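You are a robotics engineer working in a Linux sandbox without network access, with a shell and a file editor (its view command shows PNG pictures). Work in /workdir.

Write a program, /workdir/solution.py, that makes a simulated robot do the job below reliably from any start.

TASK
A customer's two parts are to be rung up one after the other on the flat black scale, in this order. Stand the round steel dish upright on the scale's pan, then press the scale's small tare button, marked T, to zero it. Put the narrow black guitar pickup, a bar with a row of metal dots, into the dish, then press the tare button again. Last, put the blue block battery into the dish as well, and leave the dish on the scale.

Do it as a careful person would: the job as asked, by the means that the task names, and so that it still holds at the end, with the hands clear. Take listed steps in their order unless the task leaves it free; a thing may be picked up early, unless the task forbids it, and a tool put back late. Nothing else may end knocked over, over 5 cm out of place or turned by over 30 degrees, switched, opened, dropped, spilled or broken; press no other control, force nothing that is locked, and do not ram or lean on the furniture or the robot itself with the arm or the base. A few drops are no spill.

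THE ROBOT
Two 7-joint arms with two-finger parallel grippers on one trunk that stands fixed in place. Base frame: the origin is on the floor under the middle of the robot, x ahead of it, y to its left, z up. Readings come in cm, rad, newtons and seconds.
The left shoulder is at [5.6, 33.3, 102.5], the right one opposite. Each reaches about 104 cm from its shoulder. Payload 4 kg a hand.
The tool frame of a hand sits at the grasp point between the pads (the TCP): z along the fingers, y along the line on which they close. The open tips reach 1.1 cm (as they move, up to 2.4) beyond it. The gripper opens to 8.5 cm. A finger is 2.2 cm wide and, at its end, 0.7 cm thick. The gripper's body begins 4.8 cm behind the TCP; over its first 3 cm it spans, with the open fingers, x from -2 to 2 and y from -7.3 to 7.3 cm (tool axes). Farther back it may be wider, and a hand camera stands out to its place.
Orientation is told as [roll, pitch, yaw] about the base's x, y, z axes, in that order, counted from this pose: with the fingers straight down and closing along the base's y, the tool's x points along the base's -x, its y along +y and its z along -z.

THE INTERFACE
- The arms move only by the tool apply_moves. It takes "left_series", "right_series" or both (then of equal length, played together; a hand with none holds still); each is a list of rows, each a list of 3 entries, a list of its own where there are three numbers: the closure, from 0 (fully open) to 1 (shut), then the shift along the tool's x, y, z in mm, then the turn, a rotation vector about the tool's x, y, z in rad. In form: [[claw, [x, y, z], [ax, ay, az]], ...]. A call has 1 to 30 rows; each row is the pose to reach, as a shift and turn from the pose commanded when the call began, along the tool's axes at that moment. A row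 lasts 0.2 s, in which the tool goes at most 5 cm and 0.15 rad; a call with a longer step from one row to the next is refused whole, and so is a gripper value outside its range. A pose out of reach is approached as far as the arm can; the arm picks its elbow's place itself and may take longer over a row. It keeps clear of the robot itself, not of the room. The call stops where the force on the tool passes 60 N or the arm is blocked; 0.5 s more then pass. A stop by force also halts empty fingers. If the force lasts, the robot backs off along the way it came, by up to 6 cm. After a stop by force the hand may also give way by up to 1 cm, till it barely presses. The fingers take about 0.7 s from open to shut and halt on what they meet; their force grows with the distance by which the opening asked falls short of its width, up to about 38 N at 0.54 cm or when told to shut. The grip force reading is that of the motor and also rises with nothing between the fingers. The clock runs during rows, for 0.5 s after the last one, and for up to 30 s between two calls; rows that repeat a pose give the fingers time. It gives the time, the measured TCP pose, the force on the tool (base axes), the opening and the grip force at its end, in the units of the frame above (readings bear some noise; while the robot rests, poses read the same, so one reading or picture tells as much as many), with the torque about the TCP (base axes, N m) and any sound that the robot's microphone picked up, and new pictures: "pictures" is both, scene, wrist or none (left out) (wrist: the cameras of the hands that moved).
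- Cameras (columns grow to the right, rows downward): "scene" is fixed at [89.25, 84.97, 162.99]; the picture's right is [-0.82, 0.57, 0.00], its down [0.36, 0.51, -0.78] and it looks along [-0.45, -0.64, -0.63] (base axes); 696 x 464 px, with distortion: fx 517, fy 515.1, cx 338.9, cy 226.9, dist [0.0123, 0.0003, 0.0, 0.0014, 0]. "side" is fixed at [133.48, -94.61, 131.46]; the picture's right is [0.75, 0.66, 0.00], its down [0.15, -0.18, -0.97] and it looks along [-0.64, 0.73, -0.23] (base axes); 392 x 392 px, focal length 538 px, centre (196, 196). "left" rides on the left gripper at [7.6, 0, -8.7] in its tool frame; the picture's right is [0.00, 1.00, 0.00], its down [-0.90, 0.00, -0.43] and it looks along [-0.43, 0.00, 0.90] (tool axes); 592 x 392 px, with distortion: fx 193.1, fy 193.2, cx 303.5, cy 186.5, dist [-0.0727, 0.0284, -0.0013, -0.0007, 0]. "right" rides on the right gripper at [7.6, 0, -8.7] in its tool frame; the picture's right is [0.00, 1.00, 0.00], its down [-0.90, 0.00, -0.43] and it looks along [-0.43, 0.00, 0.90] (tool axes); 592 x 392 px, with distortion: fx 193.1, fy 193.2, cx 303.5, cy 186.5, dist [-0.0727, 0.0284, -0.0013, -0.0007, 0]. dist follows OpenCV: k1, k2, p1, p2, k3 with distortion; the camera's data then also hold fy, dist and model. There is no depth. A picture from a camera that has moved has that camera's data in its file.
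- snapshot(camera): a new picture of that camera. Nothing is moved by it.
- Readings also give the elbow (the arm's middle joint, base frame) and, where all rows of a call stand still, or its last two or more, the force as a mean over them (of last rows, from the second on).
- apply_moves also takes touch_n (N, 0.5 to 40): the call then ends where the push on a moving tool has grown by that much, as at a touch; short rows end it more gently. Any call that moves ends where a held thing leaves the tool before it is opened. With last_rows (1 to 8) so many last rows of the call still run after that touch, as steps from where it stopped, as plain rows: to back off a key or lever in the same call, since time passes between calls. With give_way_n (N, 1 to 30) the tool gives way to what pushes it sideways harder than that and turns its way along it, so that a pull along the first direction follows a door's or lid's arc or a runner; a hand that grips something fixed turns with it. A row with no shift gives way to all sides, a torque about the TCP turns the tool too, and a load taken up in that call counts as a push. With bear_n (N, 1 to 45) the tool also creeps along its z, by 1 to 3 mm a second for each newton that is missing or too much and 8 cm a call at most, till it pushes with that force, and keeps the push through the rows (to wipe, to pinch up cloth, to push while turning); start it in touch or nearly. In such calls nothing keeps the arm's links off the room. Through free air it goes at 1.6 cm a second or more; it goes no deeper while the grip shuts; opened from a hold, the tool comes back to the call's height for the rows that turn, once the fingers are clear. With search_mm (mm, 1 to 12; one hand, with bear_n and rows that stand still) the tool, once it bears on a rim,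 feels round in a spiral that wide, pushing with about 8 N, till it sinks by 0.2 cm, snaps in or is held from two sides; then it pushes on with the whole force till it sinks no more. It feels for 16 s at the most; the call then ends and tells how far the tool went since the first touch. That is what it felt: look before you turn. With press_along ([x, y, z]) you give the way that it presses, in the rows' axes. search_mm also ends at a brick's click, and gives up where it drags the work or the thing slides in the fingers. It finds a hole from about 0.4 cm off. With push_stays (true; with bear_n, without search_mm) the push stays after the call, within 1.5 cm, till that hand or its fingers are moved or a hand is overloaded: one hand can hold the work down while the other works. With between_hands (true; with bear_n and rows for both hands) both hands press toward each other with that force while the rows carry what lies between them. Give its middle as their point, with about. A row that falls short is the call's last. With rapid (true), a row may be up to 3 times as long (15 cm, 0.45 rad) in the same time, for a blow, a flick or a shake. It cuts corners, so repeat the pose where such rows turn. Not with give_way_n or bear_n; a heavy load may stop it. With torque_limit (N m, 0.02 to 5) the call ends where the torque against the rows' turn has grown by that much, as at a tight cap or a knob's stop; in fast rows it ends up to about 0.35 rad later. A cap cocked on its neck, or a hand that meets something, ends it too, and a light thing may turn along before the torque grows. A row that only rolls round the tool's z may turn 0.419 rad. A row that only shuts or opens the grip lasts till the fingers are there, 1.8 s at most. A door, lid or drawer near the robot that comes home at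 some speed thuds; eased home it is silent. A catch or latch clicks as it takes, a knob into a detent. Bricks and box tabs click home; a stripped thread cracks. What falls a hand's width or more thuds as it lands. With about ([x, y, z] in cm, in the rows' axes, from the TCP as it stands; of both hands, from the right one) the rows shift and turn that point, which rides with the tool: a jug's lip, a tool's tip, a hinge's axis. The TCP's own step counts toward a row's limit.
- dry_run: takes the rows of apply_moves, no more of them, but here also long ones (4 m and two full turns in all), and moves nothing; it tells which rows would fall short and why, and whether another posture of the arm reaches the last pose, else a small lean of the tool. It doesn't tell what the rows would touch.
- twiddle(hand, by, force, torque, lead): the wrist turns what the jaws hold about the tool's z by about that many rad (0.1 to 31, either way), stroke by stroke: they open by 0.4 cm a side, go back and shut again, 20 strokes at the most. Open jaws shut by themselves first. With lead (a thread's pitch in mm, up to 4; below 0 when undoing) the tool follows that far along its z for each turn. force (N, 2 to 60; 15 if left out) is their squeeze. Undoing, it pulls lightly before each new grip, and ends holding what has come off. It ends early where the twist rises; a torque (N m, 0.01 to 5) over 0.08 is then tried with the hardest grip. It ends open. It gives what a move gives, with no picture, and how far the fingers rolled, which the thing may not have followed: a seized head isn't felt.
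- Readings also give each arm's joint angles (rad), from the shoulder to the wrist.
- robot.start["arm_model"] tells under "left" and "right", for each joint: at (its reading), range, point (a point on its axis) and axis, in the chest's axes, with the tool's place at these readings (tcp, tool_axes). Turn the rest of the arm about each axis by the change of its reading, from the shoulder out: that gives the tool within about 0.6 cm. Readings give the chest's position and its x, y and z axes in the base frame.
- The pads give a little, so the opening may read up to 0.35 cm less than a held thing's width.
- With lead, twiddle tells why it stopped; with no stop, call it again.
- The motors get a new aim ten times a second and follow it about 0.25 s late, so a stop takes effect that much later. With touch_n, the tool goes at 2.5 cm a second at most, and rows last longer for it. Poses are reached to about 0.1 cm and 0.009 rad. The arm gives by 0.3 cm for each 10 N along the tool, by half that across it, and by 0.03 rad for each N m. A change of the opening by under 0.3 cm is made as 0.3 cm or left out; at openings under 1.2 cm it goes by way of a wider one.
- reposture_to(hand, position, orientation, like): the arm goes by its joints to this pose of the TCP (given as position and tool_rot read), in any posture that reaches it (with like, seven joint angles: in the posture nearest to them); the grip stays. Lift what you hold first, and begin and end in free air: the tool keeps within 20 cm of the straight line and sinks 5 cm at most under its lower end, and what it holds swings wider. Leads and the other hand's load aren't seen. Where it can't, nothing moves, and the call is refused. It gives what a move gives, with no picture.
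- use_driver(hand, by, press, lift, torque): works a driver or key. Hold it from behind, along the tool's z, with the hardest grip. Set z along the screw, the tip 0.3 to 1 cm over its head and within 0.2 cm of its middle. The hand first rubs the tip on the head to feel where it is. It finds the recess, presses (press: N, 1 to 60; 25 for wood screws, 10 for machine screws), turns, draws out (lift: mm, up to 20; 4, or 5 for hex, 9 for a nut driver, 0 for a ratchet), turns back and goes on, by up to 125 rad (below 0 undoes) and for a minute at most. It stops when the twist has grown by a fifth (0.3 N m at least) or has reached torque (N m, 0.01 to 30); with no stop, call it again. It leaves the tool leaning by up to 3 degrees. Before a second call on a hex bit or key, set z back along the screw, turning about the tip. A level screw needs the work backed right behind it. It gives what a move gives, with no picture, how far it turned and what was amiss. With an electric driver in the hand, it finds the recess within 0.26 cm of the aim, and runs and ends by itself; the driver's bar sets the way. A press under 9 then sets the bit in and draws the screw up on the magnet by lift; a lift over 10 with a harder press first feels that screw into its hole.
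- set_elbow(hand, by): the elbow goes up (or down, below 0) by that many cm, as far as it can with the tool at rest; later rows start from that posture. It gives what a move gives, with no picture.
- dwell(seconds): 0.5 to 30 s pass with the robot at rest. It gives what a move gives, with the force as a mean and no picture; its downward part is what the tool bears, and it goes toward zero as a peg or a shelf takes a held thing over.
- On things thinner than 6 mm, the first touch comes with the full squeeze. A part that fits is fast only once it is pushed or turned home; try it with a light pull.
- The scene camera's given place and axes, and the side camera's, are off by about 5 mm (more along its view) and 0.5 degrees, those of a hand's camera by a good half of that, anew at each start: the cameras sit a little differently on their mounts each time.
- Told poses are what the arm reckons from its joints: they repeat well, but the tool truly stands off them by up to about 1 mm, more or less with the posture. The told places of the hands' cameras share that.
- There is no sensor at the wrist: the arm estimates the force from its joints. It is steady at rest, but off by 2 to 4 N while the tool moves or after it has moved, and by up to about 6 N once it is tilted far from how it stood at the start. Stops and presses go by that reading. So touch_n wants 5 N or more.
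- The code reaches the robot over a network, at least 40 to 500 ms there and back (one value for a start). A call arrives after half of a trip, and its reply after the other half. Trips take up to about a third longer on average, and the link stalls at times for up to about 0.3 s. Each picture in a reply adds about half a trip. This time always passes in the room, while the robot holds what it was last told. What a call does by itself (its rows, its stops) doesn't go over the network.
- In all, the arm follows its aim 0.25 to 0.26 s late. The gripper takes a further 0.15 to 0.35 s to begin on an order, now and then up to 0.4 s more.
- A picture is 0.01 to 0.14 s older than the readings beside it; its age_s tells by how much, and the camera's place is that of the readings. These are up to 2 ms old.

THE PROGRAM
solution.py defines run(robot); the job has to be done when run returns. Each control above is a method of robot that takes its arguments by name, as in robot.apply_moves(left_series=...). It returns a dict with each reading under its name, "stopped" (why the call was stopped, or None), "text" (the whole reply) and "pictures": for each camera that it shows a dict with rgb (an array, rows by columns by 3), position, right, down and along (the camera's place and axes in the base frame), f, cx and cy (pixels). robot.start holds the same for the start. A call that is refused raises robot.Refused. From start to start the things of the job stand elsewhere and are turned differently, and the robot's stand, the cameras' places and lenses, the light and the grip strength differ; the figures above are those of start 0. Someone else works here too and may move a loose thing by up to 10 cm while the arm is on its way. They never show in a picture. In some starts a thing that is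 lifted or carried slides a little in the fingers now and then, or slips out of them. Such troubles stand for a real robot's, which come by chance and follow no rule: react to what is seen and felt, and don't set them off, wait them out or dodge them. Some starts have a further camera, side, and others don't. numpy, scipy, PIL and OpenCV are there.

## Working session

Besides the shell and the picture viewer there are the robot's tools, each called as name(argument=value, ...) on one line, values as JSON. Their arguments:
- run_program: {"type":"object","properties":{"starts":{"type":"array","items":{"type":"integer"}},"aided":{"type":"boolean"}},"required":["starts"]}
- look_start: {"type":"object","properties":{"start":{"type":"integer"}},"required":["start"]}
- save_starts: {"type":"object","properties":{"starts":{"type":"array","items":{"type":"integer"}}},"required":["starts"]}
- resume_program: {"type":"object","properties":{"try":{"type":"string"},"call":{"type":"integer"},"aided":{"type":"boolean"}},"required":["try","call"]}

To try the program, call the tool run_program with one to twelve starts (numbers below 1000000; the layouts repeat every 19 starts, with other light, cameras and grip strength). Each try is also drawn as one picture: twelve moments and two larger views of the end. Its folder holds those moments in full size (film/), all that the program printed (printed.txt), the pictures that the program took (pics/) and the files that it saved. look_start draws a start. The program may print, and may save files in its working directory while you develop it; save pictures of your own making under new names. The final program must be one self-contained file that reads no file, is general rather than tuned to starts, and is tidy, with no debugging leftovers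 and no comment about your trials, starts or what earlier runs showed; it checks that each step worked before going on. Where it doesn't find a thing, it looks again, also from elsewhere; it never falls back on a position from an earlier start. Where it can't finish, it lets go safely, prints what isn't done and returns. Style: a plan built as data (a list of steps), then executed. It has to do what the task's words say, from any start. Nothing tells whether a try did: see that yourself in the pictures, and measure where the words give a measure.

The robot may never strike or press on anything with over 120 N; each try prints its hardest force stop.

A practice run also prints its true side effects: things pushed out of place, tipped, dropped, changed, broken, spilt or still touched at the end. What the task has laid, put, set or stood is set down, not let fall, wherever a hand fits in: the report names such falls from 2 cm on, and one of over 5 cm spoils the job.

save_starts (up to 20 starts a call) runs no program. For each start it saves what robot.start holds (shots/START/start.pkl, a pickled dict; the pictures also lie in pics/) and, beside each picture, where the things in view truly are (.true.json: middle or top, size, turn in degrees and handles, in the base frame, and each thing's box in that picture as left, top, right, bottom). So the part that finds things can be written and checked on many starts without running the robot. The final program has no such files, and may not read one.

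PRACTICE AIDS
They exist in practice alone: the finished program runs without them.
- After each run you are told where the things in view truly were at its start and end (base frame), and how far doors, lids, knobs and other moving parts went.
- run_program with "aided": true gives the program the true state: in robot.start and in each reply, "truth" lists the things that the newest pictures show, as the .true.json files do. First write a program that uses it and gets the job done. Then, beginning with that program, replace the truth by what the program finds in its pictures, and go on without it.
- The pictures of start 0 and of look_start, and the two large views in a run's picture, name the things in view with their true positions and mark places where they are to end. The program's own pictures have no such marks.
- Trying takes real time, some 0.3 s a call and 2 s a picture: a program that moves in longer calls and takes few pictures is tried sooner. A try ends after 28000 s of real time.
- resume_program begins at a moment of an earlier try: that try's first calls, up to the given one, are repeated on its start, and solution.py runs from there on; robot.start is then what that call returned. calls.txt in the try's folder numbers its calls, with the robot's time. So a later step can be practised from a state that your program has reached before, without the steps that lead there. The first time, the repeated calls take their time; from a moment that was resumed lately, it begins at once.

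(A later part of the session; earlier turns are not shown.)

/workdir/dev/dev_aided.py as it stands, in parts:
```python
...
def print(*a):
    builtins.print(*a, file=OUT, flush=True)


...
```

```bash
cd /workdir && cat solution.py
```

```text
"""Rings up a guitar pickup and a block battery, one after the other, in a steel dish on a scale.

Lengths are in cm and angles in rad, in the robot's base frame. A tool pose is [x, y, z, heading, tilt, lean].
With tilt and lean at zero the fingers point straight down; heading is the direction of the tool's x (the hand
camera's side), tilt swings the fingers toward it and lean swings them sideways.
"""
import contextlib
import itertools
from dataclasses import dataclass

import cv2
import numpy as np
from scipy.spatial.transform import Rotation

# Each step: what it is called, the method of Job that does and checks it, and that method's arguments.
PLAN = [
    ('look over the bench', 'survey', {}),
    ("stand the dish on the scale's pan", 'stand_dish', {}),
    ('tare the scale with the empty dish', 'tare', {}),
    ('put the pickup into the dish', 'put_in_dish', {'name': 'pickup', 'aside': 2.1}),
    ('tare the scale with the pickup in the dish', 'tare', {}),
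    ('put the battery into the dish', 'put_in_dish', {'name': 'battery', 'aside': -2.6}),
    ('check that the dish stands on the scale with both parts', 'check_result', {}),
]
ATTEMPTS = 8    # at taking a thing to its place
ROUNDS = 3      # of a whole step, each from home

# The things. Places on the scale are counted from its middle: toward the pan's end, and to the left.
BENCH_HEIGHT, BENCH_DEPTH = 90.0, 42.0
SCALE_SIZE = (22.0, 17.0, 1.8)
PAN, PAN_TOLERANCE = (1.8, 0.0), 1.4
DISPLAY, DISPLAY_SIZE = (-8.6, 0.0), (2.5, 6.1)
TARE_BUTTON, BUTTON_HEIGHT, BUTTON_TRAVEL = (-8.6, -5.5), 0.3, 0.2
DISH_RIM, DISH_HEIGHT = 7.4, 4.2
DISH_FLOOR, DISH_FLOOR_HEIGHT = 6.4, 1.35
DISH_WALL_FLARE = 0.35
RESTING_SIZES = {'pickup': [(8.2, 2.0, 1.6)], 'battery': [(2.6, 1.8, 4.6), (4.6, 2.6, 1.8), (4.6, 1.8, 2.6)]}
GRIP_WIDTHS = {'dish': (0.1, 1.2), 'pickup': (1.0, 5.5), 'battery': (1.0, 5.5)}     # least and most in a sound hold
CARRY_HEIGHT = 3.3      # of a load over the bare bench: low, in case it slips
LEAST_GAP = 2.0         # between a load and a thing that it passes over
SIDE_GAP = 3.0          # between a load and a thing that it passes by

# The robot.
SHOULDER = np.array([5.6, 33.3, 102.5])
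WRIST_TO_TCP, WRIST_REACH, WRIST_TURN = 31.0, 71.8, 1.85
FULL_OPENING, FINGER_WIDTH = 8.5, 2.2
OVEREXPOSED = 248       # a colour value above this is cut off
CAMERA_DOWN = 0.445     # the tilt at which a hand camera looks straight down
SAFE_HEIGHT = 13.0      # of the TCP over the bench: the fingers pass over everything
HOME = np.array([51.0, 33.0, 117.0, 0.0, CAMERA_DOWN, 0.0])
HOME_JOINTS = [0.0, 0.0, 0.0, 1.55, 0.0, 1.13, 0.0]     # elbow up, shoulder and wrist untwisted
# Shifts of HOME (for the left hand; mirrored for the right) from which the bench is searched.
LOOKOUTS = [(0, 0, 0), (14, 0, 0), (4, -18, -4), (-4, 12, -4)]


class Failure(Exception):
    """A step can't be finished."""


# ---------------------------------------------------------------------------------------------------- geometry

def unit(angle):
    return np.array([np.cos(angle), np.sin(angle)])


def turned(own, angle):
    """Offsets given along and across a direction, in the base's x and y."""
    return np.asarray(own) @ np.array([unit(angle), unit(angle + np.pi / 2)])


def wrapped(angle):
    return (angle + np.pi) % (2 * np.pi) - np.pi


def distance(a, b):
    return float(np.linalg.norm(a - b))


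def tool_axes(heading, tilt, lean):
    return Rotation.from_euler('ZXY', [heading, np.pi + lean, tilt]).as_matrix()


def raised(pose, by):
    return pose + [0, 0, by, 0, 0, 0]


def drawn_back(pose, by):
    return pose - np.r_[by * tool_axes(*pose[3:])[:, 2], 0, 0, 0]


def finger_tip(opening):
    """How far the finger tips stand beyond the TCP."""
    return float(np.interp(opening, [2.2, 3.5, 5.0, 7.0, FULL_OPENING], [2.4, 2.3, 2.1, 1.65, 1.1]))


def hand_pieces(opening):
    """The gripper as convex pieces, each given by its corners in the tool frame."""
    def piece(half_width, outline):
        return np.array([[x, y, z] for x in (-half_width, half_width) for y, z in outline])

    gap, tip = opening / 2, finger_tip(opening)
    heel = tip - 3.7
    pad = piece(FINGER_WIDTH / 2, [(gap, tip), (gap + 0.75, tip), (gap, heel), (gap + 0.9, heel)])
    links = piece(1.4, [(gap + 0.2, heel), (gap + 1.5, heel), (gap + 3.1, heel - 0.9), (0.8, -6.5), (7.3, -6.5)])
    palm = piece(2.6, [(-4, -5.5), (4, -5.5), (-4, -8.5), (4, -8.5)])
    return [pad, links, pad * [1, -1, 1], links * [1, -1, 1], palm]


def hand_points(pose, opening):
    """Points spread over the gripper at a pose: its pieces' corners and the places halfway between them."""
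    points = np.concatenate([(piece[:, None] + piece).reshape(-1, 3) / 2 for piece in hand_pieces(opening)])
    return pose[:3] + points @ tool_axes(*pose[3:]).T


def clearance(points, obstacles):
    """How far points stay beside or above all obstacles (below 0 where they don't)."""
    return min((np.maximum(thing.outside(points[:, :2]), points[:, 2] - thing.top).min() for thing in obstacles),
               default=np.inf)


@dataclass
class Box:
    """A block that stands on a level surface at height z, with its length along yaw."""
    xy: np.ndarray
    yaw: float
    z: float
    size: tuple

    @property
    def top(self):
        return self.z + self.size[2]

    def placed(self, place):
        """The same box at a place (x, y, yaw)."""
        return Box(place[:2], place[2], self.z, self.size)

    def at(self, own):
        return self.xy + turned(own, self.yaw)

    def outside(self, xy):
        """How far places lie outside the footprint (below 0 inside it)."""
        over = np.abs(turned(xy - self.xy, -self.yaw)) - np.array(self.size[:2]) / 2
        return np.linalg.norm(np.maximum(over, 0), axis=-1) + np.minimum(over.max(axis=-1), 0)

    def corners(self):
        foot = self.at(np.array([[1, 1], [1, -1], [-1, -1], [-1, 1]]) * self.size[:2] / 2)
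        return np.array([[*xy, z] for xy in foot for z in (self.z, self.top)])


@dataclass
class Dish:
    """The dish with the middle of its base at xy, z. It has a slope where it leans on the scale's edge."""
    xy: np.ndarray
    z: float
    slope: np.ndarray

    @property
    def floor(self):
        return self.z + DISH_FLOOR_HEIGHT

    @property
    def top(self):
        return self.z + DISH_HEIGHT

    def placed(self, place):
        return Dish(place[:2], self.z, self.slope)

    def outside(self, xy):
        return np.linalg.norm(xy - self.xy, axis=-1) - DISH_RIM

    def circle(self, radius, height):
        flat = radius * unit(np.radians(np.arange(0, 360, 5))).T
        tipped = Rotation.from_rotvec([self.slope[1], -self.slope[0], 0])
        return np.r_[self.xy, self.z] + tipped.apply(np.c_[flat, np.full(len(flat), height)])

    def corners(self):
        return np.r_[self.circle(DISH_RIM, DISH_HEIGHT), self.circle(DISH_FLOOR, 0)]


def gap_between(one, other):
    """The level distance between two things (below 0 where they overlap)."""
    return min(a.outside(np.r_[b.corners()[:, :2], [b.xy]]).min() for a, b in ((one, other), (other, one)))


def leg(start, end):
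    """Places (x, y, heading) in short steps from one to another."""
    return np.linspace(start, end, 2 + int(max(distance(start[:2], end[:2]) / 2.0, abs(end[2] - start[2]) / 0.12)))


def resting_dish(xy, scale):
    """How the dish must rest at xy: on the scale, on the bench, or leaning between the two."""
    gap = scale.outside(xy)
    if gap <= 0 or gap >= DISH_FLOOR:
        return Dish(xy, scale.top if gap <= 0 else scale.z, np.zeros(2))
    downhill = (scale.outside(xy + 0.01 * np.eye(2)) - gap) / 0.01
    rise = scale.size[2] / (DISH_FLOOR + gap)
    return Dish(xy, scale.z + rise * DISH_FLOOR, -rise * downhill)


def display_of(scale):
    return Box(scale.at(DISPLAY), scale.yaw, scale.top, (*DISPLAY_SIZE, 0))


@dataclass
class Grasp:
    """How the hand stands to a thing: the thing's middle along and across the heading, and its depth under the TCP.

    gap is the room that the thing needs under it when carried: it may slide down that far and still be held.
    """
    offset: tuple
    depth: float
    tilt: float
    lean: float
    opening: float
    gap: float = LEAST_GAP

    def pose(self, xy, z, heading):
        return np.r_[xy - turned(self.offset, heading), z + self.depth, heading, self.tilt, self.lean]


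@dataclass
class Load:
    """A thing in the hand: its name, how it is held, and the place and heading at which it was taken."""
    name: str
    grasp: Grasp
    xy: np.ndarray
    heading: float


def shut_depth(tilt):
    """How far the lowest edge of the shut fingers lies under the TCP."""
    return finger_tip(0) * np.cos(tilt) + FINGER_WIDTH / 2 * np.sin(tilt)


# ------------------------------------------------------------------------------------------------------ vision

def ramp(value, low, high):
    """0 at low, 1 at high and straight in between."""
    return np.clip((value - low) / (high - low), 0, 1)


def warmth(rgb):
    return np.log((rgb[..., 0] + 12.0) / (rgb[..., 2] + 12.0))


def mean_over(layer, cells):
    return float(layer[cells].sum()) / max(cells.sum(), 1)


def climb(score, start, steps):
    """Pattern search for the nearest peak of a score; gives the place and the score there."""
    best, moves = np.array(start, float), np.r_[np.diag(steps), -np.diag(steps)]
    peak = score(best)
    for fraction in (1, 1 / 2, 1 / 4, 1 / 8):
        for _ in range(12):
            scores = [score(best + fraction * move) for move in moves]
            if max(scores) <= peak:
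                break
            best, peak = best + fraction * moves[np.argmax(scores)], max(scores)
    return best, peak


class View:
    """A hand camera's picture, with the part that the gripper leaves clear and the colour of the wood in it."""

    def __init__(self, picture, pose, opening):
        self.rgb = picture['rgb'].astype(np.float32)
        self.eye = np.array(picture['position'], float)
        self.axes = np.array([picture['right'], picture['down'], picture['along']], float)
        self.focal = np.array([picture['f'], picture.get('fy', picture['f'])])
        self.middle = np.array([picture['cx'], picture['cy']])
        self.lens = picture.get('dist', np.zeros(5))

        clear = np.ones(self.rgb.shape[:2], np.uint8)
        for piece in hand_pieces(opening):
            corners = self.project(pose[:3] + piece @ tool_axes(*pose[3:]).T)
            cv2.fillConvexPoly(clear, cv2.convexHull(corners.astype(np.int32)), 0)
        self.clear = cv2.erode(clear, np.ones((11, 11), np.uint8))

        ahead = self.rgb[:int(self.middle[1])].reshape(-1, 3)
        warm = (warmth(ahead) > 0.25) & (warmth(ahead) < 0.95)
        wood = ahead[warm] if warm.any() else ahead
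        unclipped = wood[wood[:, 0] <= max(OVEREXPOSED, np.percentile(wood[:, 0], 10))]
        self.wood_warmth = float(max(np.median(warmth(wood)), np.median(warmth(unclipped))))
        self.wood_light = float(np.median(wood.mean(axis=1)))

    def project(self, points):
        """Where points in space appear in the picture."""
        local = (points - self.eye) @ self.axes.T
        x, y = np.moveaxis(np.clip(local[..., :2] / np.maximum(local[..., 2:], 1e-3), -3, 3), -1, 0)
        k1, k2, p1, p2, k3 = self.lens
        r2 = np.minimum(x * x + y * y, 4.0)
        gain = 1 + r2 * (k1 + r2 * (k2 + r2 * k3))
        bent = [x * gain + 2 * p1 * x * y + p2 * (r2 + 2 * x * x), y * gain + p1 * (r2 + 2 * y * y) + 2 * p2 * x * y]
        return np.stack(bent, -1) * self.focal + self.middle


class Overhead:
    """A view redrawn on a level plane in square cells, its colours told against the wood's.

    light is the brightness as a share of the wood's; cool is how much less warm than wood a cell is (overexposed
    wood apart), and grey and blue (0 to 1) are two stages of that.
    """

    def __init__(self, view, centre, half, z, cell):
        self.eye, self.z, self.cell = view.eye, z, cell
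        self.corner = np.asarray(centre, float) - half
        x, y = np.meshgrid(*[np.arange(low, high, cell) for low, high in zip(self.corner, self.corner + 2 * half)])
        self.xy = np.dstack([x, y])
        pixels = view.project(np.dstack([x, y, np.full_like(x, z)])).astype(np.float32)
        self.rgb = cv2.remap(view.rgb, pixels, None, cv2.INTER_LINEAR, borderMode=cv2.BORDER_REPLICATE)
        self.seen = cv2.remap(view.clear, pixels, None, cv2.INTER_NEAREST) > 0
        self.light = self.rgb.mean(axis=2) / view.wood_light
        overexposed = self.rgb[..., 0] > OVEREXPOSED
        self.glare = overexposed & (self.rgb[..., 2] > 215)
        self.cool = np.where(overexposed & ~self.glare, 0, view.wood_warmth - warmth(self.rgb))
        self.grey = ramp(self.cool, 0.15, 0.45)
        self.blue = ramp(self.cool, 0.7, 1.0)

    def cells(self, points):
        """Where points in space appear, as column and row."""
        rays = points - self.eye
        flat = self.eye[:2] + rays[..., :2] * (self.z - self.eye[2]) / rays[..., 2:]
        return (flat - self.corner) / self.cell

    def sample(self, layer, points):
        return cv2.remap(np.float32(layer), np.float32(self.cells(points)), None, cv2.INTER_LINEAR)

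    def outline(self, corners, grow=0.0):
        """The cells that a convex body covers."""
        hull = cv2.convexHull(np.round(self.cells(corners) * 16).astype(np.int32))
        mask = cv2.fillConvexPoly(np.zeros(self.seen.shape, np.uint8), hull, 1, shift=4)
        if grow:
            cv2.polylines(mask, [hull], True, 1, max(1, round(2 * grow / self.cell)), shift=4)
        return mask > 0

    def blurred(self, layer, sigma):
        return cv2.GaussianBlur(np.float32(layer), (0, 0), sigma / self.cell)

    def morphed(self, layer, operation, diameter):
        disc = cv2.getStructuringElement(cv2.MORPH_ELLIPSE, (round(diameter / self.cell) | 1,) * 2)
        return cv2.morphologyEx(np.float32(layer), operation, disc)

    def shade(self, width):
        """The brightness of marks narrower than width as a share of their background's."""
        light = self.blurred(self.light, 0.06)
        return (light + 0.01) / (self.morphed(light, cv2.MORPH_CLOSE, width) + 0.01)

    def edges(self, sigma):
        """Two layers: the cosine and sine of twice an edge's normal direction, times how clear the edge is."""
        field = 0
        for layer in (np.log(self.light + 0.15), 0.7 * self.grey):
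            along_y, along_x = np.gradient(self.blurred(layer, 0.1), self.cell)
            field = field + (along_x + 1j * along_y) ** 2
        layers = np.array([self.blurred(field.real, sigma), self.blurred(field.imag, sigma)])
        return np.float32(layers / (np.hypot(*layers) + 0.3) * self.seen)

    def fit_box(self, evidence, box):
        """Moves a box till its outline holds as much evidence (-1 to 1) as it can; gives it and that sum."""
        place, peak = climb(lambda place: evidence[self.outline(box.placed(place).corners())].sum(),
< truncated lines 361-844 >
...hand_points(pose, grasp.opening), hand_points(pose, size[1])], obstacles)
            cost += 2 * max(1.2 - room, 0) + 5 * max(0.4 - room, 0)
            cost += sum(distance(pose[:3], other[:3]) < 1 and abs(heading - other[3]) < 0.2 for other in failed)
            options.append((cost, grasp, heading, size, room))
        if not options:
            raise Failure(f'the {name} is out of reach')
        return min(options, key=lambda option: option[0])[1:]

    def spot_in_dish(self, arm, name, grasp, size, aside):
        """Where and at what heading a held part goes down with room to the wall and to what lies there already."""
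        dish, bearing = self.dish, arm.bearing(self.dish.xy)
        wish = dish.xy + turned([0, aside], bearing)
        spots = wish + np.array(list(itertools.product(np.arange(-7, 7.1, 0.5), repeat=2)))
        inside = [self.things[other] for other in RESTING_SIZES
                  if other != name and self.things[other] and self.in_dish(self.things[other])]
        options = []
        for turn in (0, -0.4, 0.4, -0.8, 0.8, -1.2, 1.2, -1.6, 1.6):
            heading = bearing + turn
            hand = hand_points(grasp.pose(np.zeros(2), dish.floor, heading), size[1] + 1.2)
            body = Box(np.zeros(2), heading, dish.floor, size).corners()
            points = np.r_[hand[hand[:, 2] < dish.top], (body[:, None] + body).reshape(-1, 3) / 2]
            xy = spots[:, None] + points[:, :2]
            room = (DISH_FLOOR - DISH_RIM - dish.outside(xy)).min(axis=1)
            for part in inside:
                room = np.minimum(room, np.maximum(part.outside(xy), points[:, 2] - part.top).min(axis=1))
            costs = 3 * np.maximum(1.0 - room, 0) + 0.2 * np.linalg.norm(spots - wish, axis=1) + 0.3 * abs(turn)
            spot = spots[costs.argmin()]
            beyond = np.linalg.norm(arm.overreach(grasp.pose(spot, dish.top + LEAST_GAP, heading)))
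            options.append((costs.min() + 5 * beyond, spot, heading))
        return min(options, key=lambda option: option[0])[1:]

    def tops_under(self, path):
        """For each place of a path, the top of what the load comes near there (0 if nothing).

        Near is within SIDE_GAP or, for a thing that the load starts beside, nearer than at the start.
        """
        name, tops = self.load.name, []
        loads = [self.things[name].placed(place) for place in path]
        for other, thing in self.things.items():
            if thing and other != name:
                gaps = np.array([gap_between(load, thing) for load in loads])
                tops.append(self.greatest_top(other) * (gaps < np.clip(gaps[0] - 0.2, 1, SIDE_GAP)))
        return np.max(tops, axis=0)

    def route(self, start, end):
        """The load's way between two places (x, y, heading), as pairs of a place and the load's height there.

        Where a slip would do less harm that way, it bends around things and in from the bench's edge. It goes no
        farther back on the bench than its two ends.
        """
        back = np.r_[unit(self.bench.yaw), 0]
        options = []
        for length, angle in [(0, 0), *itertools.product((5, 10), np.radians(np.arange(0, 360, 30)))]:
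            bend = start + np.r_[length * unit(self.bench.yaw + angle), 0]
            if bend @ back < max(start @ back, end @ back) + 0.1:
                path = np.r_[leg(start, bend)[:-1], leg(bend, end)]
                tops, runs = self.tops_under(path), np.linalg.norm(path[:, None, :2] - path[:, :2], axis=2)
                heights = np.maximum((tops - runs).max(axis=1) + self.load.grasp.gap, self.bench.z + CARRY_HEIGHT)
                harm = (heights - self.bench.z) ** 2 * (1 + 4 * ramp(self.bench.outside(path[:, :2]), -14, -4))
                last = max(tops[-1] + LEAST_GAP, self.bench.z + CARRY_HEIGHT)
                options.append(((harm[:-1] + harm[1:]) @ runs.diagonal(1), [*zip(path, heights), (end, last)]))
        return min(options, key=lambda option: option[0])[1]

    def poke_pose(self, arm, xy, z, obstacles):
        """The pose at which the shut fingers just touch a point from above, turned to keep clear of obstacles."""
        options = []
        for turn, tilt in itertools.product(np.radians(np.arange(-180, 180, 30)), np.arange(0, 0.5, 0.08)):
            heading = arm.heading_for(xy, self.scale.yaw + turn)
            if heading is not None:
                pose = Grasp((finger_tip(0) * np.sin(tilt), 0), shut_depth(tilt), tilt, 0, 0).pose(xy, z, heading)
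                if arm.reaches(pose):
                    room = clearance(hand_points(pose, 0), obstacles)
                    options.append((0.2 * abs(turn) + 5 * tilt + 2 * max(1.2 - room, 0), pose))
        if not options:
            raise Failure('the finger tips do not reach that far')
        return min(options, key=lambda option: option[0])[1]

    # Handling

    def pick(self, arm, name, grasp, heading):
        """Takes hold of a thing, checking on the way in that it hasn't been moved; tells whether it holds."""
        thing = self.things[name]
        away = drawn_back if name == 'dish' else raised
        arm.grip(grasp.opening)
        arm.travel(away(grasp.pose(thing.xy, thing.z, heading), 5.2), self.safe_z)
        if not self.still_there(arm, name):
            return False
        pose = grasp.pose(thing.xy, thing.z, heading)
        arm.move(away(pose, 4.8))
        leeway = 1.2 if name == 'dish' else 0.7
        if arm.feel_to(pose, leeway, step=0.5, force=8) < leeway and self.still_there(arm, name):
            arm.grip(0)
            self.load = Load(name, grasp, thing.xy, heading)
            if GRIP_WIDTHS[name][0] < arm.opening < GRIP_WIDTHS[name][1]:
                return True
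            arm.grip(grasp.opening)
        arm.move(away(arm.pose, 5))
        return False

    def slide_clear(self, arm, name):
        """Rests the shut fingers on a part that they can't get around, and slides it to where there is more room."""
        part, obstacles = self.things[name], self.others(name)

        def room(shift):
            outline = part.corners()[:, :2] + shift
            return min(-self.bench.outside(outline).max(), *[thing.outside(outline).min() for thing in obstacles])

        shift = max(4 * unit(np.radians(np.arange(0, 360, 30))).T, key=room)
        pose = self.poke_pose(arm, part.xy, part.top, [thing for thing in obstacles if thing.top > part.top + 0.5])
        arm.grip(0)
        arm.travel(raised(pose, 4), self.safe_z)
        arm.feel_to(raised(pose, -1), 1.7, step=0.25, force=5)
        arm.move(arm.pose + np.r_[shift, 0, 0, 0, 0], step=0.4, bear_n=5)
        arm.move(raised(arm.pose, 4))

    def load_place(self, arm):
        """Where the load is, going by the hand."""
        pose = arm.pose
        return pose[:2] + turned(self.load.grasp.offset, pose[3])

    def carry(self, arm, xy, heading):
        """Carries the load to over xy, only as high as what is under its way needs; tells whether it got there."""
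        name, grasp = self.load.name, self.load.grasp
        stops = self.route(np.r_[self.load_place(arm), arm.pose[3]], np.r_[xy, heading])
        arrived = arm.move(*[grasp.pose(place[:2], z, place[2]) for place, z in stops], step=2.5)
        self.things[name].xy = self.load_place(arm)
        if arm.holding and arm.opening < GRIP_WIDTHS[name][0]:
            self.put_down(arm)      # it has slipped, and the fingers have only caught its end
        if arm.holding and not arrived:
            raise Failure(f'the {name} was held up on its way')
        return arm.holding

    def lower(self, arm, z):
        """Lowers the load onto a surface at height z; tells whether it did get that low (it may have slid)."""
        pose = arm.pose
        goal = raised(pose, z + self.load.grasp.depth - 1.2 - pose[2])
        if arm.feel_to(goal, 1.7, step=0.25, force=6) < 3.7 or not arm.holding:
            return True
        arm.move(pose)
        return False

    def release(self, arm):
        """Opens the fingers just enough and takes them away from the load."""
        if self.load.name == 'dish':
            arm.grip(3.0)
            arm.move(drawn_back(arm.pose, 5))
        else:
            arm.grip(arm.opening + 1.2)
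            arm.move(raised(arm.pose, 6))

    def put_down(self, arm):
        """Sets the load down on whatever is under it."""
        pose = arm.pose
        arm.feel_to(raised(pose, self.bench.z + self.load.grasp.depth - 1.2 - pose[2]), 1.7, step=0.25, force=6)
        self.release(arm)

    def deliver(self, arm, name, size, aside):
        """Takes the part in the hand to the dish and sets it down in it; gives False if it slips out on the way."""
        spot, heading = self.spot_in_dish(arm, name, self.load.grasp, size, aside)
        self.things[name] = Box(spot, heading, self.dish.floor, size)
        if not self.carry(arm, spot, heading):
            return False
        if not (self.still_there(arm, 'dish') and self.lower(arm, self.dish.floor)):
            raise Failure(f"the {name} can't be set down in the dish")
        self.release(arm)
        return True

    def press_button(self, arm):
        """Presses the tare button and tells whether it clicked. Where it gave way tells the bench's exact height."""
        pose = self.poke_pose(arm, self.scale.at(TARE_BUTTON), self.scale.top + BUTTON_HEIGHT, self.others('scale'))
        arm.grip(0)
        arm.travel(raised(pose, 4), self.safe_z)
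        arm.move(raised(pose, 1.2))
        arm.feel_to(raised(pose, -1.2), 1.7, step=0.15, force=6)
        clicked = 'click' in str(arm.reply['heard'])
        error = arm.pose[2] - (pose[2] - BUTTON_TRAVEL)
        arm.move(raised(pose, 4))
        if clicked and abs(error) < 1:
            for thing in [self.bench, *self.others(None)]:
                thing.z += error
        return clicked

    def let_go(self):
        """Puts a load back where it was taken, or failing that down where it is, and brings both hands home."""
        for arm in self.arms:
            if arm.holding:
                with contextlib.suppress(Failure):
                    self.carry(arm, self.load.xy, self.load.heading)
            if arm.holding:
                self.put_down(arm)
            arm.go_home(self.safe_z)
        self.busy = None

    # The steps

    def survey(self):
        """Brings both hands home and finds the bench and the things on it."""
        for arm in self.arms:
            arm.untwist()
        views = [arm.view() for arm in self.arms]
        self.bench = find_bench(views, BENCH_HEIGHT)
        for name in self.things:
            for view in views[::-1] if name in RESTING_SIZES else views:
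                if self.observe(view, [name], self.bench.xy, np.array(self.bench.size[:2]) / 2):
                    break
            else:
                self.locate(name)

    def stand_dish(self):
        """Sees to it that the dish stands in the middle of the pan."""
        arm = self.arm_for(self.dish.xy)
        for _ in range(ATTEMPTS):
            self.locate('scale', arm)
            arm, _ = self.locate('dish')
            if self.off_pan() < PAN_TOLERANCE:
                return
            grasp, heading = self.dish_grasp(arm)
            if not self.pick(arm, 'dish', grasp, heading):
                continue
            for _ in range(3):
                pan = self.scale.at(PAN)
                heading = arm.bearing(pan) + arm.sign * np.pi / 2
                if not self.carry(arm, pan, heading):
                    break
                self.things['dish'] = Dish(pan, arm.pose[2] - grasp.depth, np.zeros(2))
                watcher = self.arms[arm is self.arms[0]]    # its view is rough, but shows if the scale was moved
                self.observe(watcher.view(), ['scale'], pan, 14)
                if distance(self.scale.at(PAN), pan) < 3 and self.lower(arm, self.scale.top):
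                    self.release(arm)
                    break
            else:
                raise Failure("the dish can't be set down on the pan")
            self.things['dish'] = resting_dish(self.dish.xy, self.scale)
        raise Failure("the dish doesn't stay on the pan")

    def tare(self):
        """Presses the tare button till the display shows zero."""
        button = self.scale.at(TARE_BUTTON)
        arm = self.arms[0] if button[1] > 3 else self.arms[1]
        self.look_at_scale(arm)
        for _ in range(3):
            clicked = self.press_button(arm)
            if shows_zero(self.look_at_scale(arm), self.scale):
                return
        if not clicked:
            raise Failure("the tare button doesn't take")
        print("The tare button clicked, but the display doesn't read as zero.")

    def put_in_dish(self, name, aside):
        """Puts a part into the dish, if it can that far to the left of the middle."""
        self.look_at_scale(self.busy)
        failed = []
        for _ in range(ATTEMPTS):
            arm, _ = self.locate(name)
            part = self.things[name]
            if not self.in_dish(part):
                grasp, heading, size, room = self.part_grasp(arm, name, failed)
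                if room < 0.15 or len(failed) >= 3:
                    self.slide_clear(arm, name)
                    failed.clear()
                    continue
                if not self.pick(arm, name, grasp, heading):
                    failed.append(grasp.pose(part.xy, part.z, heading))
                    continue
                if not self.deliver(arm, name, size, aside):
                    continue
            if self.weighed_in(arm, name):
                return
        raise Failure(f"the {name} doesn't get into the dish")

    def check_result(self):
        """Looks once more at the dish, the parts and the display."""
        view = self.look_at_scale(self.busy)
        for name in RESTING_SIZES:
            part = self.find(view, name, self.dish.xy, 18)
            if part and not self.in_dish(part):
                raise Failure(f"the {name} isn't in the dish")
        if shows_zero(view, self.scale):
            raise Failure("the display doesn't show the battery's weight")


def execute(job, label, method, arguments):
    """Does one step of the plan, beginning anew from home if it fails; tells whether it is done."""
    for _ in range(ROUNDS):
        try:
            getattr(job, method)(**arguments)
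            return True
        except (Failure, job.refused) as trouble:
            print(f'Trying to {label}: {trouble}.')
            with contextlib.suppress(job.refused):
                job.let_go()
    return False


def run(robot):
    job = Job(robot)
    for index, step in enumerate(PLAN):
        if not execute(job, *step):
            for label, _, _ in PLAN[index:]:
                print(f'Not done: {label}.')
            return
    with contextlib.suppress(robot.Refused):
        job.let_go()
    print('Done: both parts are in the dish on the scale, which was tared before each.')
```

```bash
cd /workdir && for s in 7004 7005 7006 7010 7012 7013 7020 7021; do d=$(ls -d runs/*_start${s} | head -1); echo "== $d"; ls $d | tr '\n' ' '; echo; cat $d/printed.txt; wc -l $d/calls.txt; done; cut -c1-260 runs/031_start7004/calls.txt | head -120
```

```text
== runs/031_start7004
calls.txt film film.png pics printed.txt solution.py 
Done: both parts are in the dish on the scale, which was tared before each.
126 runs/031_start7004/calls.txt
== runs/031_start7005
calls.txt film film.png pics printed.txt solution.py 
Done: both parts are in the dish on the scale, which was tared before each.
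107 runs/031_start7005/calls.txt
== runs/031_start7006
calls.txt film film.png pics printed.txt solution.py 
Done: both parts are in the dish on the scale, which was tared before each.
90 runs/031_start7006/calls.txt
== runs/031_start7010
calls.txt film film.png pics printed.txt solution.py 
Done: both parts are in the dish on the scale, which was tared before each.
103 runs/031_start7010/calls.txt
== runs/031_start7012
calls.txt film film.png pics printed.txt solution.py 
Done: both parts are in the dish on the scale, which was tared before each.
100 runs/031_start7012/calls.txt
== runs/031_start7013
calls.txt film film.png pics printed.txt solution.py 
Done: both parts are in the dish on the scale, which was tared before each.
102 runs/031_start7013/calls.txt
== runs/032_start7020
calls.txt film film.png pics printed.txt solution.py 
Done: both parts are in the dish on the scale, which was tared before each.
103 runs/032_start7020/calls.txt
== runs/032_start7021
calls.txt film film.png pics printed.txt solution.py 
Done: both parts are in the dish on the scale, which was tared before each.
107 runs/032_start7021/calls.txt
1 8.1 s reposture_to
2 16.7 s reposture_to
3 17.0 s snapshot
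4 17.6 s snapshot
5 21.6 s apply_moves
6 22.0 s snapshot
7 25.1 s apply_moves
8 25.4 s snapshot
9 27.5 s apply_moves
10 32.8 s apply_moves
11 33.1 s snapshot
12 34.3 s apply_moves
13 37.2 s apply_moves
14 37.5 s snapshot
15 39.5 s apply_moves
16 44.3 s apply_moves
17 44.6 s snapshot
18 48.0 s apply_moves
19 49.5 s apply_moves
20 50.7 s apply_moves
21 55.8 s apply_moves
22 57.6 s apply_moves
23 57.9 s snapshot
24 59.7 s apply_moves
25 60.1 s snapshot
26 63.7 s apply_moves
27 66.7 s apply_moves
28 67.1 s snapshot
29 69.4 s apply_moves
30 72.2 s apply_moves
31 73.3 s apply_moves
32 77.0 s apply_moves
33 78.2 s apply_moves
34 81.0 s apply_moves
35 83.1 s apply_moves
36 83.5 s snapshot
37 85.3 s apply_moves
38 85.7 s snapshot
39 89.4 s apply_moves
40 89.7 s snapshot
41 91.7 s apply_moves
42 95.7 s apply_moves
43 96.1 s snapshot
44 97.3 s apply_moves
45 100.2 s apply_moves
46 100.5 s snapshot
47 102.3 s apply_moves
48 106.6 s apply_moves
49 110.1 s apply_moves
50 112.1 s apply_moves
51 112.5 s snapshot
52 114.2 s apply_moves
53 117.9 s apply_moves
54 118.3 s snapshot
55 119.5 s apply_moves
56 122.3 s apply_moves
57 122.7 s snapshot
58 125.0 s apply_moves
59 126.8 s apply_moves
60 130.4 s apply_moves
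61 132.4 s apply_moves
62 132.8 s snapshot
63 134.6 s apply_moves
64 135.0 s snapshot
65 137.0 s apply_moves
66 140.4 s apply_moves
67 140.7 s snapshot
68 142.0 s apply_moves
69 144.8 s apply_moves
70 145.2 s snapshot
71 147.0 s apply_moves
72 151.2 s apply_moves
73 153.8 s apply_moves
74 155.7 s apply_moves
75 156.0 s snapshot
76 158.0 s apply_moves
77 158.4 s snapshot
78 160.4 s apply_moves
79 162.7 s apply_moves
80 163.0 s snapshot
81 164.2 s apply_moves
82 167.1 s apply_moves
83 167.4 s snapshot
84 169.4 s apply_moves
85 173.4 s apply_moves
86 173.7 s snapshot
87 178.8 s apply_moves
88 180.2 s apply_moves
89 181.5 s apply_moves
90 184.0 s apply_moves
91 185.8 s apply_moves
92 186.2 s snapshot
93 188.2 s apply_moves
94 188.5 s snapshot
95 191.0 s apply_moves
96 194.0 s apply_moves
97 195.0 s apply_moves
98 198.6 s apply_moves
99 199.8 s apply_moves
100 202.6 s apply_moves
101 204.5 s apply_moves
102 204.8 s snapshot
103 206.8 s apply_moves
104 207.1 s snapshot
105 210.7 s apply_moves
106 211.0 s snapshot
107 212.9 s apply_moves
108 215.1 s apply_moves
109 215.4 s snapshot
110 216.7 s apply_moves
111 219.5 s apply_moves
112 219.8 s snapshot
113 221.7 s apply_moves
114 227.2 s apply_moves
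115 228.8 s apply_moves
116 229.1 s snapshot
117 234.8 s apply_moves
118 236.1 s apply_moves
119 237.4 s apply_moves
120 239.6 s apply_moves
```

```bash
cd /workdir && ls runs/031_start7005/pics | head -80 | tr '\n' ' '; mkdir -p view && cat > /tmp/mont.py <<'E'
import glob,sys,os
from PIL import Image,ImageDraw
for s in sys.argv[1:]:
    d=glob.glob(f'runs/*_start{s}')[0]
    fs=sorted(glob.glob(d+'/pics/*.png'))+sorted(glob.glob(d+'/pics/*.jpg'))
    fs=[f for f in fs if not os.path.basename(f).startswith('000')]
    W,H,C=296,196,7
    R=(len(fs)+C-1)//C
    m=Image.new('RGB',(W*C,H*R))
    for i,f in enumerate(fs):
        im=Image.open(f).convert('RGB').resize((W,H))
        ImageDraw.Draw(im).text((3,3),os.path.basename(f),fill=(255,0,0))
        m.paste(im,(i%C*W,i//C*H))
    m.save(f'view/seq_{s}.png')
    print(s,len(fs))
E
python3 /tmp/mont.py 7004 7005 7010 7012 7013 7020 7021
```

```text
000_left.json 000_left.png 000_right.json 000_right.png 000_scene.json 000_scene.png 000_side.json 000_side.png 005_left.json 005_left.png 006_right.json 006_right.png 008_left.json 008_left.png 011_left.json 011_left.png 016_left.json 016_left.png 019_left.json 019_left.png 028_left.json 028_left.png 031_left.json 031_left.png 033_left.json 033_left.png 038_left.json 038_left.png 041_left.json 041_left.png 046_right.json 046_right.png 056_left.json 056_left.png 058_left.json 058_left.png 062_right.json 062_right.png 073_right.json 073_right.png 075_right.json 075_right.png 077_right.json 077_right.png 081_right.json 081_right.png 085_right.json 085_right.png 089_right.json 089_right.png 097_right.json 097_right.png 099_right.json 099_right.png 109_right.json 109_right.png 111_right.json 111_right.png 114_right.json 114_right.png 117_right.json 117_right.png 121_right.json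 121_right.png 124_right.json 124_right.png 131_right.json 131_right.png 133_right.json 133_right.png 7004 37
7005 31
7010 29
7012 30
7013 30
7020 30
7021 31
```

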